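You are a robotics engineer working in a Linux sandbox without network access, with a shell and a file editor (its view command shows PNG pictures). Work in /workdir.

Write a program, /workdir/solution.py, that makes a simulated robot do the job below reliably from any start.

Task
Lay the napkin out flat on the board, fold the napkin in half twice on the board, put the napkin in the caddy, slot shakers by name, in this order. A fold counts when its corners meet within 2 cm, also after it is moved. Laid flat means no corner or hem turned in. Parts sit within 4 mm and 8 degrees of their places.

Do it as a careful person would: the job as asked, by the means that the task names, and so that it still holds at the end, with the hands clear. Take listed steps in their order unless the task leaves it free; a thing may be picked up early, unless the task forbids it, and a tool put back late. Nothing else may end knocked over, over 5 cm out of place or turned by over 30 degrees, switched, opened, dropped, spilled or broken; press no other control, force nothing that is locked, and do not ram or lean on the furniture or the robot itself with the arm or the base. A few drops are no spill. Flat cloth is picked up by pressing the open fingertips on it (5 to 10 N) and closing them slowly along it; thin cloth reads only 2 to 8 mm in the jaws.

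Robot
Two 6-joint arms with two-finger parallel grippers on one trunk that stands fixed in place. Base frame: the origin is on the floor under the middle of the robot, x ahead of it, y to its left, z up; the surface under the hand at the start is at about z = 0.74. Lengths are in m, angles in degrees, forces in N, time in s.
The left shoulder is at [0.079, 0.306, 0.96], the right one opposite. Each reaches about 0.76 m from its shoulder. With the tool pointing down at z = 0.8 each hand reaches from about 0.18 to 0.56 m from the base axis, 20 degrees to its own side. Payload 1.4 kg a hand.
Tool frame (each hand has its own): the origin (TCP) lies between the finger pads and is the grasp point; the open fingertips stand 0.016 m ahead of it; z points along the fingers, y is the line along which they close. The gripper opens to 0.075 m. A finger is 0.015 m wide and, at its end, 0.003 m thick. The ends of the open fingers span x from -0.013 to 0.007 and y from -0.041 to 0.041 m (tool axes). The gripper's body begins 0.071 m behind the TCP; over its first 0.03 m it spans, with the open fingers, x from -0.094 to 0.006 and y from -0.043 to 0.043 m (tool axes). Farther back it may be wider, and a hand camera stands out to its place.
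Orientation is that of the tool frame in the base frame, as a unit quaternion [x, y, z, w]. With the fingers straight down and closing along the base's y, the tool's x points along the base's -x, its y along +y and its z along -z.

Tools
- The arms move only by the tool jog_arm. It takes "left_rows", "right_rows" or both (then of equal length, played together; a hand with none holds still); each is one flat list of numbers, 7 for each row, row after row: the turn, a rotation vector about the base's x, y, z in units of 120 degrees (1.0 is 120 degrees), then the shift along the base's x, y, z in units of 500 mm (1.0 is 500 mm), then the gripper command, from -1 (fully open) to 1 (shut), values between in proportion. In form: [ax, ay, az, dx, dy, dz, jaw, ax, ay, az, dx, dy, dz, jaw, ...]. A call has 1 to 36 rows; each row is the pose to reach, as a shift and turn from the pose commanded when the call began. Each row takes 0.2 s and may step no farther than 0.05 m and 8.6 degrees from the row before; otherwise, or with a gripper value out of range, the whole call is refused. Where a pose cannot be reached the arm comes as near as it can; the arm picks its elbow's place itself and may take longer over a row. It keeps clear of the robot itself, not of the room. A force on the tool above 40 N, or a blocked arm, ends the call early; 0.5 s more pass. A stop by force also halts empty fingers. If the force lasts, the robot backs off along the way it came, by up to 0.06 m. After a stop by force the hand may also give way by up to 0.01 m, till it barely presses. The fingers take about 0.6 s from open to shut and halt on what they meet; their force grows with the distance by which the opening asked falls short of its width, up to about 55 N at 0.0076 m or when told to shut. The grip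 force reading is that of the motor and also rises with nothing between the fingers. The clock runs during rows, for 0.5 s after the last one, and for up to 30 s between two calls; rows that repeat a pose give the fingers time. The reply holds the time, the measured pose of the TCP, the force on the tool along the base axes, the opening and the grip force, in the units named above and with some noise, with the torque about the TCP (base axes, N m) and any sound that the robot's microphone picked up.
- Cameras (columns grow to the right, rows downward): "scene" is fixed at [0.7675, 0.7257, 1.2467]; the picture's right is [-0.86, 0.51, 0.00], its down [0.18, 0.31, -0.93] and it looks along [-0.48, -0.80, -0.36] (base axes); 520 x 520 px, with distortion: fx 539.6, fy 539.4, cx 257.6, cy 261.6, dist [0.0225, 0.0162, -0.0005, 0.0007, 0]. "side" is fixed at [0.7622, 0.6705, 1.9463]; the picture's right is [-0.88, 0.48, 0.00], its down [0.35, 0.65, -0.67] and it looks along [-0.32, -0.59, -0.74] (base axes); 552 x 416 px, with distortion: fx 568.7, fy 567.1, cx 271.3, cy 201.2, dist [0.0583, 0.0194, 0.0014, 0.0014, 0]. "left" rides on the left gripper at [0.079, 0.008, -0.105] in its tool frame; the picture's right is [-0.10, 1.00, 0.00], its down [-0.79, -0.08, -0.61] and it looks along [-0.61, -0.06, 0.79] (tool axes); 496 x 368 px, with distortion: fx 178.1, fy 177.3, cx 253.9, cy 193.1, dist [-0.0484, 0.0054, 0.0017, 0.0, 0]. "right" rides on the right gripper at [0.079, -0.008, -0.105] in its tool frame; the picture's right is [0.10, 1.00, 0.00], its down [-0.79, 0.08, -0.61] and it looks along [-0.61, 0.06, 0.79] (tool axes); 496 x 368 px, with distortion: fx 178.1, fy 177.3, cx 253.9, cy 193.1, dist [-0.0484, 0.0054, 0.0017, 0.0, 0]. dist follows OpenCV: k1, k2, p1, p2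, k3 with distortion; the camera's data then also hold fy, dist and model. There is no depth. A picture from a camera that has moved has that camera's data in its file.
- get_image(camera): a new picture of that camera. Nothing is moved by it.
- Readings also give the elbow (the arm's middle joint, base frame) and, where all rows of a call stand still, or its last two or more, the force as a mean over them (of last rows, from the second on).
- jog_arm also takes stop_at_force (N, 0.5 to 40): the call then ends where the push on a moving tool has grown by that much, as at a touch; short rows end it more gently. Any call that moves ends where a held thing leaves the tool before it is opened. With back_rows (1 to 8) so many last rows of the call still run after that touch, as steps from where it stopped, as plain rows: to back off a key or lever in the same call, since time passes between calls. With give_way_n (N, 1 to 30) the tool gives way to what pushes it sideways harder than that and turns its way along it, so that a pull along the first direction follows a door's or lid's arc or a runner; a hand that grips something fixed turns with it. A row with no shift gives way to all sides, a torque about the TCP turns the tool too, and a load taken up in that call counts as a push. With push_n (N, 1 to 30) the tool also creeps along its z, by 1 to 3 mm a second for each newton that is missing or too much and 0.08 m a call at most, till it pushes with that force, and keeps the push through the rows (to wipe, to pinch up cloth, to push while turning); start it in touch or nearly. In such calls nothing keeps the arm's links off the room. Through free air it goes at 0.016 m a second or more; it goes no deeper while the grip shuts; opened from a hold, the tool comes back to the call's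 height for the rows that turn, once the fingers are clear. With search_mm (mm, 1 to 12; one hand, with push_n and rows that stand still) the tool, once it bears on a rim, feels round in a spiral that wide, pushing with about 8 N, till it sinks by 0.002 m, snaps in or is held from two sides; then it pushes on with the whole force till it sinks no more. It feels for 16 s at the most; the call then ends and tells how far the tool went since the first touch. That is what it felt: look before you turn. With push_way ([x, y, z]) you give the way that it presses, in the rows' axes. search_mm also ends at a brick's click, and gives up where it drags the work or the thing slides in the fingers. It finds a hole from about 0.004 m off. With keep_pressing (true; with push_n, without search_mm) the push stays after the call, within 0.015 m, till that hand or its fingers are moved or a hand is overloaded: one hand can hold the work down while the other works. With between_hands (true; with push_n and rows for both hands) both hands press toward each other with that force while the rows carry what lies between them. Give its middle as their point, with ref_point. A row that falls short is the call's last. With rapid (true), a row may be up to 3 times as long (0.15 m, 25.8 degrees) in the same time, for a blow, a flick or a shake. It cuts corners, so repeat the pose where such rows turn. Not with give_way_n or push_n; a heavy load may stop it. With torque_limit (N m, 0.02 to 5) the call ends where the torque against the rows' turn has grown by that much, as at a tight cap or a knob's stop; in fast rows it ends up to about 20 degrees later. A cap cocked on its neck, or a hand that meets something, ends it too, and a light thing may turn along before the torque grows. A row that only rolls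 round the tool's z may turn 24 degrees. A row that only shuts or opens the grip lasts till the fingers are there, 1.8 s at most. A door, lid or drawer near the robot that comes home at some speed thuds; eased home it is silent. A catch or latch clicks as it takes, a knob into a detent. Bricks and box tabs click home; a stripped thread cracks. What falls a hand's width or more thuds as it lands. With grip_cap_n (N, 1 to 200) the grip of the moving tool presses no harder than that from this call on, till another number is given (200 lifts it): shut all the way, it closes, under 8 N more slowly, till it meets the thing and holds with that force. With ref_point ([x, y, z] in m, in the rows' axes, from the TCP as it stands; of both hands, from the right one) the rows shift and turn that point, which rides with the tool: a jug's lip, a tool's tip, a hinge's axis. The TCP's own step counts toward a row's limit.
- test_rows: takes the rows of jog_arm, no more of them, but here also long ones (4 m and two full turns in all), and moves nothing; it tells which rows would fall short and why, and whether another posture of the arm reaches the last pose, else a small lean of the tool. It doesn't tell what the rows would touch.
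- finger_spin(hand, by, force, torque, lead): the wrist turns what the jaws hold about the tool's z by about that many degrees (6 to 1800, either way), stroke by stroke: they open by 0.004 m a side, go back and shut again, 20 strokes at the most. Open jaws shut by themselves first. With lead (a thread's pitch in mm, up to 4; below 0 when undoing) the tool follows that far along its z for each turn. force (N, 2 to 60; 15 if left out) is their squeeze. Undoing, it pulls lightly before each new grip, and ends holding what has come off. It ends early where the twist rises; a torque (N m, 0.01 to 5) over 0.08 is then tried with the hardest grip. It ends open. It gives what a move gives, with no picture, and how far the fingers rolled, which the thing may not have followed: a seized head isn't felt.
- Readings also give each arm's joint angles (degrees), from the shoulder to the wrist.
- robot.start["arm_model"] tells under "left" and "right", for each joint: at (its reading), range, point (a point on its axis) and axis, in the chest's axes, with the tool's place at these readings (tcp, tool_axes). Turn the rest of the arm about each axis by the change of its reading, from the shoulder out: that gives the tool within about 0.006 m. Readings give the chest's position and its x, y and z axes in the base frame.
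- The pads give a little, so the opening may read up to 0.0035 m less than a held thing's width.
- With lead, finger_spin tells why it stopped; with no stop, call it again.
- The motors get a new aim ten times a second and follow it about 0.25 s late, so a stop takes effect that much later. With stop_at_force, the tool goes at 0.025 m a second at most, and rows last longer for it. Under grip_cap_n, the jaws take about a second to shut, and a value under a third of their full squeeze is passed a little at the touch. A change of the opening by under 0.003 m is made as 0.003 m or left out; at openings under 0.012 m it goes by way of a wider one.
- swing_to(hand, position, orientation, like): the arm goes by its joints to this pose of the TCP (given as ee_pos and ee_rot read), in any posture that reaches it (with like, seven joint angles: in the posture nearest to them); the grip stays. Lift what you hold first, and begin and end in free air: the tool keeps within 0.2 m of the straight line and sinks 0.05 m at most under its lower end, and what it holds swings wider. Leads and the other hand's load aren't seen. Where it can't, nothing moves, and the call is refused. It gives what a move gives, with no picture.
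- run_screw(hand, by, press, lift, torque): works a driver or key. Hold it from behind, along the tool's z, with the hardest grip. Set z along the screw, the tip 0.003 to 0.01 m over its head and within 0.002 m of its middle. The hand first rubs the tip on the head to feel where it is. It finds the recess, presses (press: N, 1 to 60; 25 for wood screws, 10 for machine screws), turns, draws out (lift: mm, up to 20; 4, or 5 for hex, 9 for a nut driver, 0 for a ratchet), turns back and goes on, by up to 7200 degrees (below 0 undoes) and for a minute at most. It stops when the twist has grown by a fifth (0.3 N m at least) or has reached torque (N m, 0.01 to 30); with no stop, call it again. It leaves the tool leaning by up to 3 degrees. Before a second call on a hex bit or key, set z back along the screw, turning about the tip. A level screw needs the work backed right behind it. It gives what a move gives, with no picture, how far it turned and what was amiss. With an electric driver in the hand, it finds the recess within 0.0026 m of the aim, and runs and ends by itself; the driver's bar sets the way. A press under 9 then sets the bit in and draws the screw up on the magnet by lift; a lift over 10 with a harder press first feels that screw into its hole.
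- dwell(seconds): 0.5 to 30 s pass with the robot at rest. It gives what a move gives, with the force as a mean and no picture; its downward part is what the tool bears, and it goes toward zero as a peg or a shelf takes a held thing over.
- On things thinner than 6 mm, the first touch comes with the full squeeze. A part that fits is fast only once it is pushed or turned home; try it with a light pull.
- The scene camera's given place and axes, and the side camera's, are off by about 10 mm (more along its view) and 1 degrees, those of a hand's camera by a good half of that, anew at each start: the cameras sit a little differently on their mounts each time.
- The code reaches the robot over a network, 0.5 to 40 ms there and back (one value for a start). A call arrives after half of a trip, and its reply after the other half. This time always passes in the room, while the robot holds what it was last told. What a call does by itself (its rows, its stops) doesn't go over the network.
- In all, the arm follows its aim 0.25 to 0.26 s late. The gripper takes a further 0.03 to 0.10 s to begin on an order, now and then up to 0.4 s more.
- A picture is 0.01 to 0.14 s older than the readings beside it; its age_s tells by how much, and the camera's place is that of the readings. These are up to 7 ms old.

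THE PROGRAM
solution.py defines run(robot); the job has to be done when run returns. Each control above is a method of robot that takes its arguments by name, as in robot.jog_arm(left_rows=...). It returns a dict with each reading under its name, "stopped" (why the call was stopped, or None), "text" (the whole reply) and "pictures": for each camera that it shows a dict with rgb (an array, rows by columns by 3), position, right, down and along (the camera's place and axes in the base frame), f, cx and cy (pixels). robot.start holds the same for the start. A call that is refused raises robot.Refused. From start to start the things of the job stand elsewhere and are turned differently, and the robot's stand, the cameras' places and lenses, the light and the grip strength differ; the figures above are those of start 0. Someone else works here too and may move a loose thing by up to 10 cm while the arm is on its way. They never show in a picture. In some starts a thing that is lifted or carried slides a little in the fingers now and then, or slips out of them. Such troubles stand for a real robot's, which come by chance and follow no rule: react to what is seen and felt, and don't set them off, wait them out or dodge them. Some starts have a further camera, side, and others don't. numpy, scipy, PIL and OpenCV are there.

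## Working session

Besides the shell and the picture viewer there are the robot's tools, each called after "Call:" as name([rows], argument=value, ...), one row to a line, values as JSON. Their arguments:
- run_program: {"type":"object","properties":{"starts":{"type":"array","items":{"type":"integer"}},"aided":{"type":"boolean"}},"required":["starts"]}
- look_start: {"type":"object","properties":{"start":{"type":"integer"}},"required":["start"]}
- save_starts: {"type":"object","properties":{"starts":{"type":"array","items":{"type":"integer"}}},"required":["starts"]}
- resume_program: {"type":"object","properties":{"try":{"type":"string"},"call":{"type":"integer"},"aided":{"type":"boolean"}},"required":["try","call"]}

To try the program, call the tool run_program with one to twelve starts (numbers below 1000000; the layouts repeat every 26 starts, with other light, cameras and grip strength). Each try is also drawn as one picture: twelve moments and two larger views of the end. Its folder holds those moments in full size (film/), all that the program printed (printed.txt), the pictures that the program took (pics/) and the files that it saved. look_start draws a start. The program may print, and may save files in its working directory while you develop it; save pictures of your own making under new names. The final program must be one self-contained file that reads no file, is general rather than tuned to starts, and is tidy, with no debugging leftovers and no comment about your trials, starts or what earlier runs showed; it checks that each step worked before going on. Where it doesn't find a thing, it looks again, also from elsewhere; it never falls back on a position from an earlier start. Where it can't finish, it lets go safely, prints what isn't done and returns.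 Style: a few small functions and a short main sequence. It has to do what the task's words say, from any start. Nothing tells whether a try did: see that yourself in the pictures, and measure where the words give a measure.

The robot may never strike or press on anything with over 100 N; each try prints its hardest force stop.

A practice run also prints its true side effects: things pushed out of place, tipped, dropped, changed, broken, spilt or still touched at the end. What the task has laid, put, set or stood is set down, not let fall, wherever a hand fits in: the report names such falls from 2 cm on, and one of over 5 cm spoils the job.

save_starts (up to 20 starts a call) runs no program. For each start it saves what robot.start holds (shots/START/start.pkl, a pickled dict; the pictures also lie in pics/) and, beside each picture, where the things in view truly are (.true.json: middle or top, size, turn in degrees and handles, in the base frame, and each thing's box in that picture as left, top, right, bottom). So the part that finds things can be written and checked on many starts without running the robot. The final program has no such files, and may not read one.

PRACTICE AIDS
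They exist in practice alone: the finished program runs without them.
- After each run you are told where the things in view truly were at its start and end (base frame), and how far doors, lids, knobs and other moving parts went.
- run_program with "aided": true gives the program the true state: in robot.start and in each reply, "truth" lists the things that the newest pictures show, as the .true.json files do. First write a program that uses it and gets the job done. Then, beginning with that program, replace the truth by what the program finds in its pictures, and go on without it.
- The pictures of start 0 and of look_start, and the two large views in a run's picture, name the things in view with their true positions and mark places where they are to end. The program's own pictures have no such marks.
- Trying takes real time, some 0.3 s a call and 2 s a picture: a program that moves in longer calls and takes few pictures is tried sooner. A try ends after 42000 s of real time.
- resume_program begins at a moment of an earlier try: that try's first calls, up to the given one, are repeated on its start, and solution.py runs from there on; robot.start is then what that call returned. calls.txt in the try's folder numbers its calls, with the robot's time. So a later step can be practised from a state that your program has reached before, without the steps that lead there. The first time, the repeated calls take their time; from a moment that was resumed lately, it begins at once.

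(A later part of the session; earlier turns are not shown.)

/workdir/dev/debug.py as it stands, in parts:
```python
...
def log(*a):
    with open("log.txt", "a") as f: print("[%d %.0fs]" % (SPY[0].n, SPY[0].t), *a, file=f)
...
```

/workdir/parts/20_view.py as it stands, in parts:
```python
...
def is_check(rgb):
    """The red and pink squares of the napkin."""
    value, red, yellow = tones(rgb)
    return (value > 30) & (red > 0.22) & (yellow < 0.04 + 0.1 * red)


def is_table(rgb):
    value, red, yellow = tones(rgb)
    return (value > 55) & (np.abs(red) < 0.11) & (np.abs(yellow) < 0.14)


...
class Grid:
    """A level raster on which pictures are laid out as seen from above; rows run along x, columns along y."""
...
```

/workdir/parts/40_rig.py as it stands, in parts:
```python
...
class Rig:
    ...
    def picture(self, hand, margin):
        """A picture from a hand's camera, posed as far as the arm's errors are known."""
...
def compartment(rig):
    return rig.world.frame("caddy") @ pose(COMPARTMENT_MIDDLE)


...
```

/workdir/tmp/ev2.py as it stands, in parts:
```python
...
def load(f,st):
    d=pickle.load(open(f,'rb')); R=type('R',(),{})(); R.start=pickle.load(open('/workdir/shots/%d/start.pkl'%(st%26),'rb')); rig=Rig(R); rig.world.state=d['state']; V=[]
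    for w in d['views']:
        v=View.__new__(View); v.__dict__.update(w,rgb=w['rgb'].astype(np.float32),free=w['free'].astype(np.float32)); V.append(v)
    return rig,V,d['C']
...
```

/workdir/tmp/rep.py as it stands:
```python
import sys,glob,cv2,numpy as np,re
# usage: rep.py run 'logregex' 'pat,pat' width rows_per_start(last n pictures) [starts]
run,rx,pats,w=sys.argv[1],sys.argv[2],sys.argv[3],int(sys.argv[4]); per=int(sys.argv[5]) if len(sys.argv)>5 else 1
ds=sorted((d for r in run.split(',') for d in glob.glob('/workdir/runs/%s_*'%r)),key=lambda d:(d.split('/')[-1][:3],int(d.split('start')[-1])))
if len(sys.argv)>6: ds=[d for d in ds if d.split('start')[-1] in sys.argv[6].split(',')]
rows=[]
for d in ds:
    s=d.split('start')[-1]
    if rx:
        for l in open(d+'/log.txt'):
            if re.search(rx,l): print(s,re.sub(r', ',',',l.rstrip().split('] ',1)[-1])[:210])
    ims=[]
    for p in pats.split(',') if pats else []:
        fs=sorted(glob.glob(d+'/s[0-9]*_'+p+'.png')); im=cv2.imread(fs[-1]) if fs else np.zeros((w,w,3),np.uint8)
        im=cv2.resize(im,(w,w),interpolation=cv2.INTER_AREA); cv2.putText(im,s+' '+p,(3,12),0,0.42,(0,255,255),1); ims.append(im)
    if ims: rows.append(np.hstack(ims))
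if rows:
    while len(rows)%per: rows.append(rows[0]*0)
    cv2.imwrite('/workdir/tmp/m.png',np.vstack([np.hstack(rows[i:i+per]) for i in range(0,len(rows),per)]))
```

View /workdir/tmp/m.png

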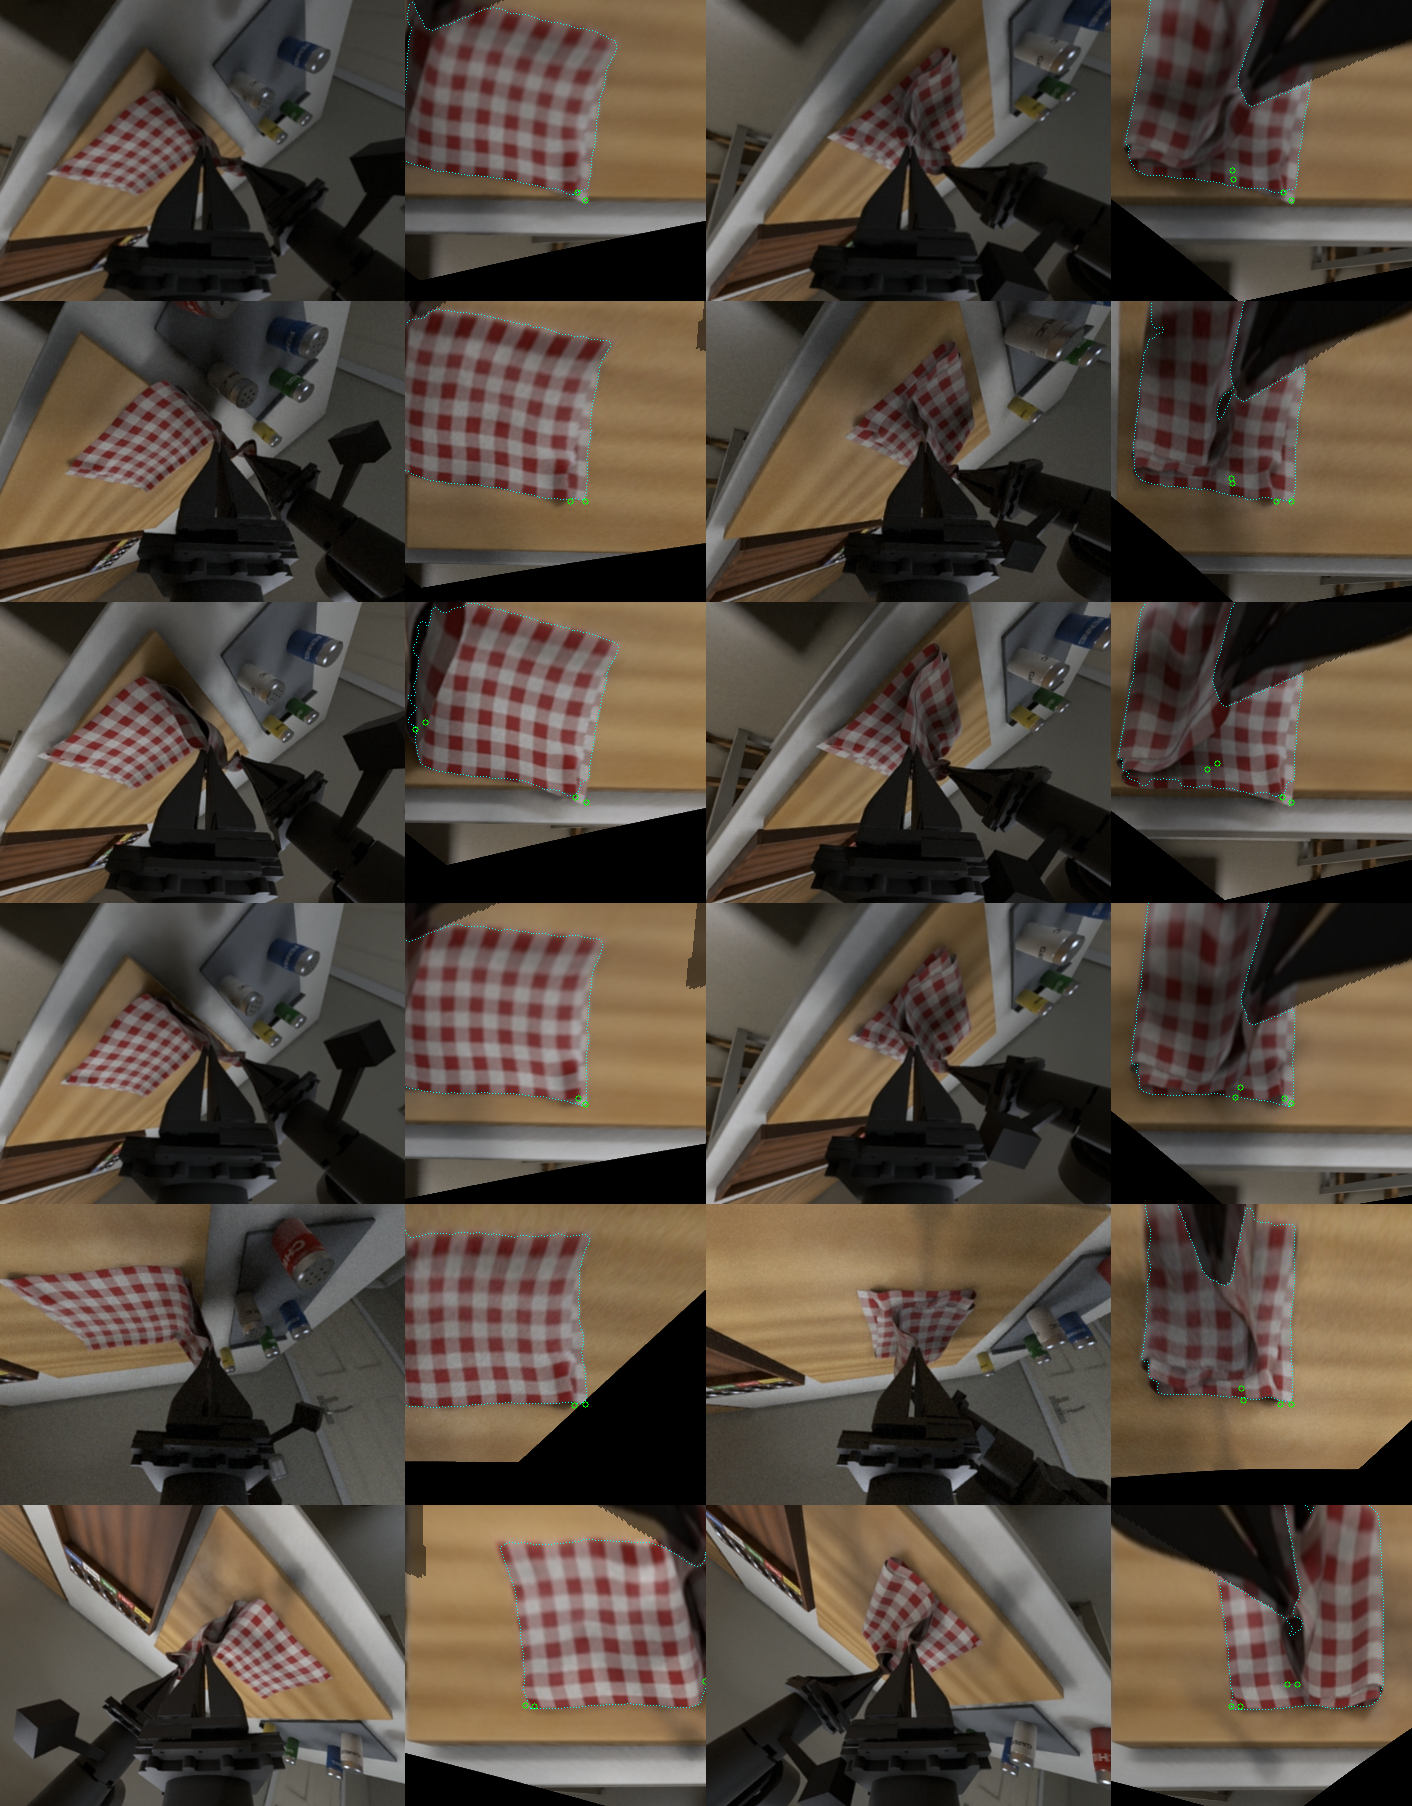

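```bash
cd /workdir; python3 - <<'E'
import glob,re,ast,numpy as np
for d in sorted(glob.glob('runs/115_*')):
    st=int(d.split('start')[-1]); s=1 if st%26==2 else -1; out=[]
    for l in open(d+'/log.txt'):
        m=re.search(r'#(heldE|top2|mid|low) (\[\[.*?\]\]) tips (\[\[.*?\]\])',l)
        if m:
            T=np.array(ast.literal_eval(m.group(3))); v=(T[1]-T[0])*s*[1,s,1]; C=np.array(ast.literal_eval(m.group(2))); c=C[1] if s>0 else C[0]; t=T[0 if s>0 else 1]
            out.append('%s %s %d'%(m.group(1),v.tolist(),np.linalg.norm(v))+(' A1-tip %s'%((c-t)*[1,s,1]).tolist() if m.group(1) in('heldE','top2') else ''))
        if '] span' in l or '] pull' in l: out.append(l.split('] ',1)[1].strip())
    print(st,' | '.join(out).replace(', ',','))
E
python3 tmp/rep.py 115 '' 'ptop2,pmid,plow,pfreeE,popened,square' 230 1 2378,2431,2404,2456,3070
```

```text
2378 heldE [102,-12,-9] 103 A1-tip [-23,292,-14] | span [106,-13] | pull 0.1 | top2 [101,-10,-7] 101 A1-tip [-59,186,-113] | mid [103,0,-4] 103 | low [103,-2,-2] 103
2404 heldE [107,-20,-8] 109 A1-tip [-24,281,-14] | span [111,-17] | pull 0.1 | top2 [100,-15,-13] 101 A1-tip [-76,167,-115] | mid [104,-4,-3] 104 | low [107,0,-2] 107
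2405 
2430 heldE [108,-16,-9] 109 A1-tip [-24,290,-13] | span [112,-13] | pull 0.1 | top2 [102,-19,-19] 105 A1-tip [-15,293,-61] | mid [100,7,-8] 100 | low [95,2,-2] 95
2431 heldE [117,10,-4] 117 A1-tip [-46,287,-14] | span [127,7] | pull 0.1 | top2 [109,-13,-25] 112 A1-tip [-63,187,-111] | mid [116,8,-2] 116 | low [122,3,-4] 122
2456 heldE [117,8,-4] 117 A1-tip [-28,300,-10] | span [123,7] | pull 0.1 | top2 [113,-11,-16] 114 A1-tip [-49,204,-114] | mid [119,0,-5] 119 | low [122,4,-1] 122
2457 heldE [121,7,-8] 121 A1-tip [-33,293,-13] | span [124,4] | pull 0.1 | top2 [110,-10,-18] 111 A1-tip [-18,221,-113] | mid [119,9,4] 119 | low [121,4,-4] 121
2483 heldE [99,-4,-9] 99 A1-tip [-13,297,-13] | span [101,-3] | pull 0.1 | top2 [88,-12,-7] 89 A1-tip [-48,195,-113] | mid [72,-63,-25] 98 | low [60,-67,-25] 93
3044 heldE [111,5,-1] 111 A1-tip [-51,272,-6] | span [113,0] | pull 0.0 | top2 [106,8,11] 106 A1-tip [-48,274,-42] | mid [104,2,-9] 104 | low [104,10,-6] 104
3070 heldE [107,-6,-5] 107 A1-tip [-8,285,-9] | span [112,4] | pull 0.0 | top2 [106,-6,-2] 106 A1-tip [-22,185,-109] | mid [107,-5,-1] 107 | low [109,-8,-5] 109
3096 heldE [91,-5,-2] 91 A1-tip [-13,277,-8] | span [95,3] | pull 0.0 | top2 [89,-9,-6] 89 A1-tip [-33,179,-112] | mid [89,-10,-1] 89 | low [92,-2,3] 92
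3122 heldE [120,9,0] 120 A1-tip [6,298,-5] | span [117,15] | pull 0.0 | top2 [114,4,5] 114 A1-tip [4,293,-45] | mid [193,-43,14] 198 | low [189,-25,22] 191
```

View /workdir/tmp/m.png

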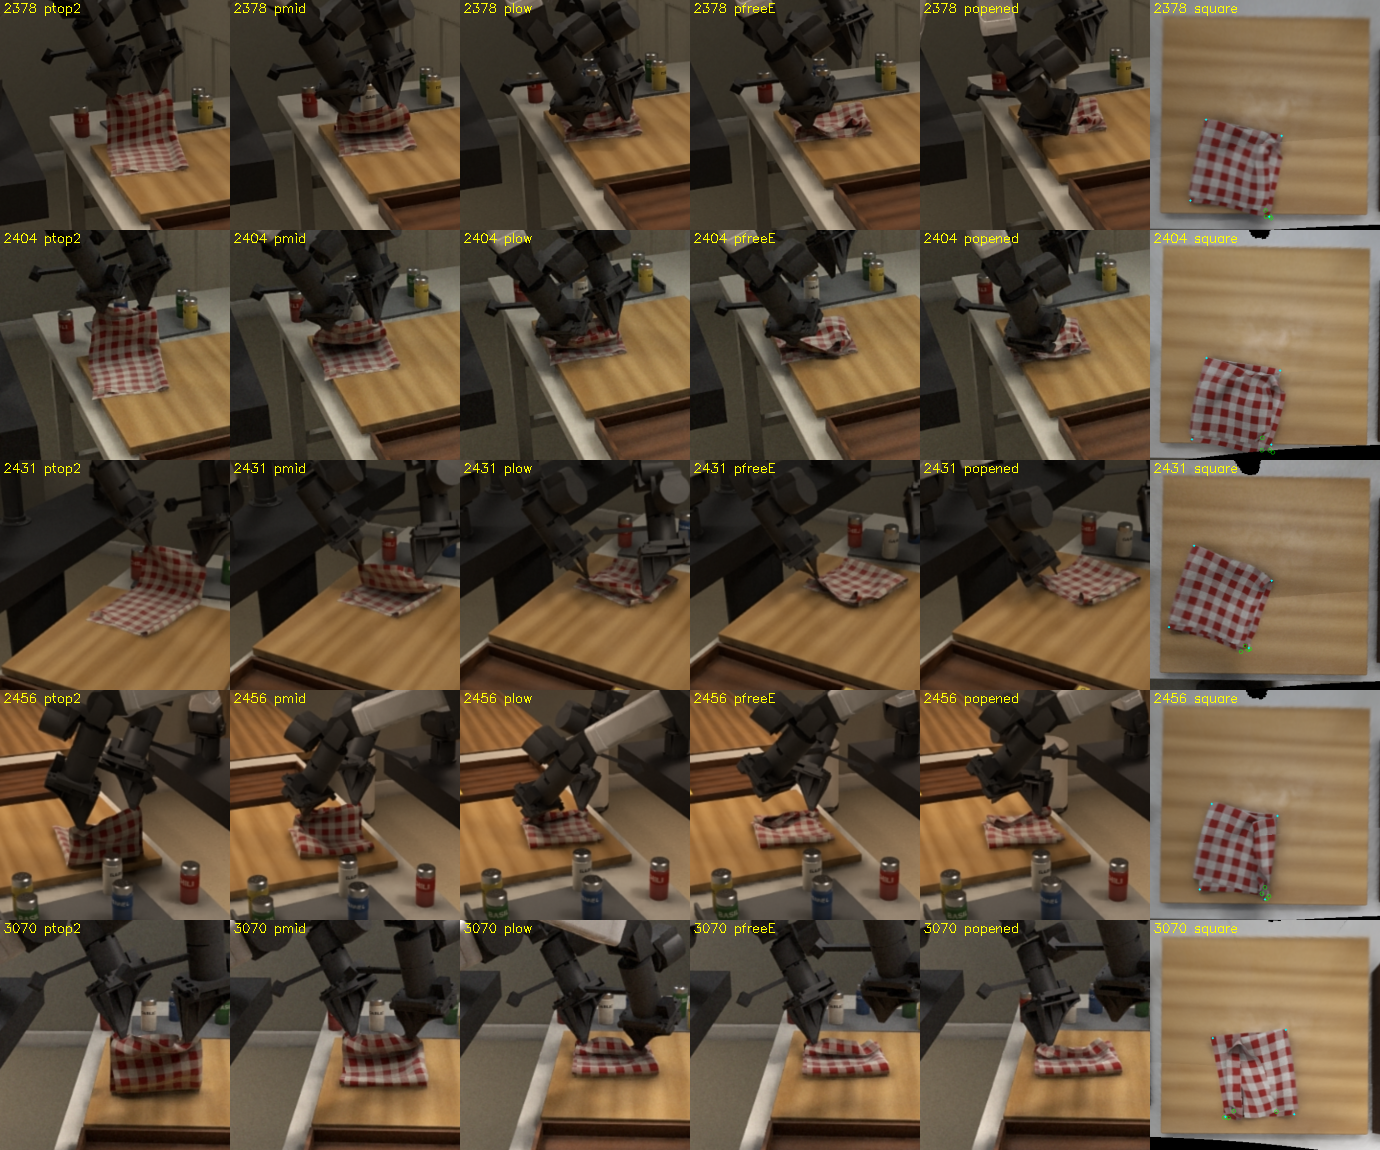

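```bash
cd /workdir; for d in runs/11[1-5]_*; do [ -f $d/log.txt ] && paste <(grep -E '@(strip|square)' $d/log.txt | sed 's/.*@\([a-z]*\) .* A/\1 A/') <(grep -E '=(strip|square)' $d/log.txt | sed 's/.* pairs//' | tr -d ' ' ); done | sort | awk 'NR%2==0 || /square/' | cut -c1-130 | tail -62; ls runs/11*/k*_caddy.pkl
```

```text
	[[6,21,-16],[32,11,0]]spread59open0.22top31
square A0.18 [ 78 113 111 153] b[-6 -9 17  0]	[[-12,14,2],[-25,2,1]]spread76open0.18top52
square A0.19 [166  93 167 112] b[ 7 -5  6  3]	[[-1,-3,-1],[3,21,11]]spread35open0.19top46
square A0.21 [150 143 113 164] b[10 11  1  4]	[[-1,-1,0],[15,25,-9]]spread30open0.21top33
square A0.21 [179 101 176 109] b[ 6  0 -1  0]	[[9,-6,-1],[0,9,-1]]spread316open0.48top22
square A0.22 [176 107 181 112] b[ 1  4  1 -3]	[[9,-6,-1],[0,9,-1]]spread316open0.48top22
square A0.23 [153 132 162 141] b[3 1 8 0]	[[0,-82,-20],[1,8,0]]spread100open0.24top37
square A0.23 [163 138 144 133] b[5 6 6 9]	[[5,-13,0],[11,15,0]]spread45open0.23top26
square A0.23 [165 127 161 127] b[ 5 13 -4  0]	[[-4,-13,0],[22,2,-2]]spread36open0.23top34
square A0.23 [216 176 190  56] b[ 9 -4  4  6]	[[29,-5,-5],[5,3,-1]]spread44open0.26top39
square A0.24 [156 110 165 145] b[-37   7  -1   5]	[[23,-71,10],[-2,3,-5]]spread100open0.24top33
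square A0.24 [179 133 141  87] b[-5 14  5 19]	[[-14,1,4],[-169,-66,-3]]spread182open0.29top33
square A0.25 [127 148 133 167] b[ 2 -5 -4  5]	[[-12,-7,7],[-19,-35,0]]spread67open0.28top23
square A0.25 [128 165 146 173] b[0 8 6 4]	[[-13,9,-27],[-17,-28,0]]spread57open0.24top40
square A0.25 [142 154 152 161] b[8 3 0 1]	[[-3,10,-1],[-12,-2,0]]spread23open0.25top26
square A0.25 [158 153 155 148] b[2 7 4 0]	[[-3,-2,-6],[12,2,5]]spread20open0.26top28
square A0.25 [162 133 147 165] b[ 1 -9 10  8]	[[-16,-1,5],[-29,-33,-5]]spread61open0.26top35
square A0.26 [127 195 110 158] b[-2 -5 -8  5]	[[44,-89,16],[-34,-24,4]]spread106open0.27top40
square A0.26 [141 154 157 172] b[ 2 19  7  7]	[[-20,14,-16],[-8,-13,1]]spread37open0.26top36
square A0.26 [152 156 164 169] b[3 1 4 2]	[[-16,-9,0],[-5,4,1]]spread25open0.25top38
square A0.26 [153 154 164 163] b[6 1 4 2]	
square A0.26 [158 151 143 142] b[ 1  5  8 -1]	[[-4,-7,-2],[24,-1,-9]]spread36open0.26top28
square A0.26 [163 157 135 163] b[5 5 8 7]	[[1,-3,0],[11,-7,5]]spread17open0.27top24
square A0.26 [163 157 152 164] b[  5 -91   6   4]	[[-5,7,0],[-18,3,0]]spread29open0.25top36
square A0.26 [163 157 160 162] b[3 4 4 2]	[[-18,5,2],[-20,7,0]]spread34open0.26top36
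square A0.27 [129 203 130 161] b[ -4 -17   9   3]	[[0,-66,0],[-17,9,0]]spread73open0.28top37
square A0.27 [140 163 157 178] b[5 5 2 4]	[[22,7,2],[8,18,-7]]spread37open0.29top22
square A0.27 [144 161 168 164] b[ 3 12  1 10]	[[5,5,12],[-10,-21,0]]spread31open0.27top28
square A0.27 [161 149 151 166] b[1 9 0 2]	[[-6,-5,-1],[-18,-22,-4]]spread43open0.26top34
square A0.28 [162 153 159 179] b[ 2 15  2  0]	[[-1,-25,3],[5,-9,3]]spread29open0.28top24
square A0.28 [194 140 149 137] b[-38   3   6   2]	[[13,9,-12],[-1,11,-7]]spread75open0.27top41
square A0.32 [143 173 167 195] b[ 6  2 11 -5]	[[97,-11,12],[-20,6,6]]spread135open0.31top27
square A0.38 [141 260 165 220] b[-2  6 72 11]	
strip A0.45 [280 125 315 144] b[  5 -20   3   0]	[[-18,9,10],[-9,2,2]]spread27open0.25top40
strip A0.47 [141 304 152 291] b[ 6 39 10  2]	[[9,-8,-12],[-13,-1,-8]]spread318open0.51top13
strip A0.49 [132 319 152 327] b[ 1  4  0 -5]	[[2,8,-1],[7,22,0]]spread325open0.49top17
strip A0.49 [151 310 153 330] b[-1  4  1 -1]	[[-5,-9,-1],[3,10,-7]]spread313open0.49top15
strip A0.49 [152 314 142 322] b[3 0 0 0]	[[2,-15,-1],[3,14,-5]]spread318open0.5top18
strip A0.50 [145 315 148 327] b[0 5 1 0]	[[3,-7,0],[5,12,0]]spread318open0.51top14
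strip A0.50 [148 315 146 328] b[-2  4  4 -1]	[[2,-11,0],[3,1,0]]spread319open0.52top14
strip A0.50 [151 310 152 327] b[-1  4  1 -1]	[[-4,-7,-1],[5,0,-2]]spread314open0.5top15
strip A0.50 [151 312 156 328] b[0 5 0 0]	[[-4,-9,-1],[9,7,-1]]spread316open0.5top15
strip A0.50 [152 312 157 325] b[0 3 3 3]	[[-5,-10,-1],[2,11,0]]spread317open0.51top14
strip A0.50 [152 316 151 328] b[ 0 10  1  0]	[[-2,-7,-1],[5,5,0]]spread317open0.52top14
strip A0.50 [154 312 148 329] b[-1  8  4 -1]	[[1,-10,0],[7,6,0]]spread320open0.52top15
strip A0.50 [157 310 154 329] b[-1  4  1  0]	[[-4,-12,-1],[8,7,-1]]spread319open0.51top15
strip A0.50 [160 311 156 325] b[0 6 2 0]	[[-2,-14,-1],[-5,-2,-2]]spread315open0.51top14
strip A0.51 [147 323 148 323] b[ 0 11  8 -2]	[[3,-17,-9],[-6,-8,-1]]spread324open0.51top14
strip A0.51 [151 322 150 329] b[ 0 11  4  0]	[[3,-13,0],[-2,-7,-1]]spread325open0.51top14
strip A0.51 [288 167 313 145] b[ 21 -43  -4  -2]	[[108,139,2],[5,40,11]]spread269open0.37top33
strip A0.52 [194 310 128 335] b[-4  1  4 -1]	[[-20,-56,-14],[-81,-38,0]]spread360open0.53top19
runs/110_start2170/k240_caddy.pkl
runs/110_start2197/k240_caddy.pkl
runs/111_start2139/k328_caddy.pkl
runs/111_start2165/k292_caddy.pkl
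runs/111_start2222/k251_caddy.pkl
runs/111_start2248/k248_caddy.pkl
runs/111_start2274/k220_caddy.pkl
runs/111_start2301/k241_caddy.pkl
runs/111_start2914/k267_caddy.pkl
runs/111_start2940/k254_caddy.pkl
runs/112_start2191/k314_caddy.pkl
runs/112_start2217/k246_caddy.pkl
runs/112_start2243/k291_caddy.pkl
runs/112_start2300/k284_caddy.pkl
runs/112_start2326/k234_caddy.pkl
runs/112_start2327/k277_caddy.pkl
runs/112_start2353/k277_caddy.pkl
```

```bash
cd /workdir; cat > tmp/v6.py <<'E'
exec(open('/workdir/tmp/ev2.py').read().split("if __name__")[0])
ims=[]
for f in sorted(glob.glob('/workdir/runs/11*/k*_caddy.pkl')):
    st=int(f.split('start')[-1].split('/')[0]); rig,V,C=load(f,st); v=V[0]
    g=Grid(compartment(rig)[:3,3]+[0,0.05,0],(0.36,0.46),0.002); rgb,seen=g.picture(v,0.752)
    im=np.clip(rgb*(0.5+0.5*seen[...,None]),0,255).astype(np.uint8)[...,::-1]
    m=np.dstack([is_table(rgb),is_table(rgb),is_check(rgb)|is_table(rgb)]).astype(np.uint8)*255
    ims.append(np.vstack([im[::-1,::-1],m[::-1,::-1]]))
ims=ims[:12]
while len(ims)%6: ims.append(ims[0]*0)
cv2.imwrite('/workdir/tmp/m.png',np.vstack([np.hstack(ims[i:i+6]) for i in range(0,len(ims),6)]))
E
python3 tmp/v6.py
```

```text
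(no output)
```

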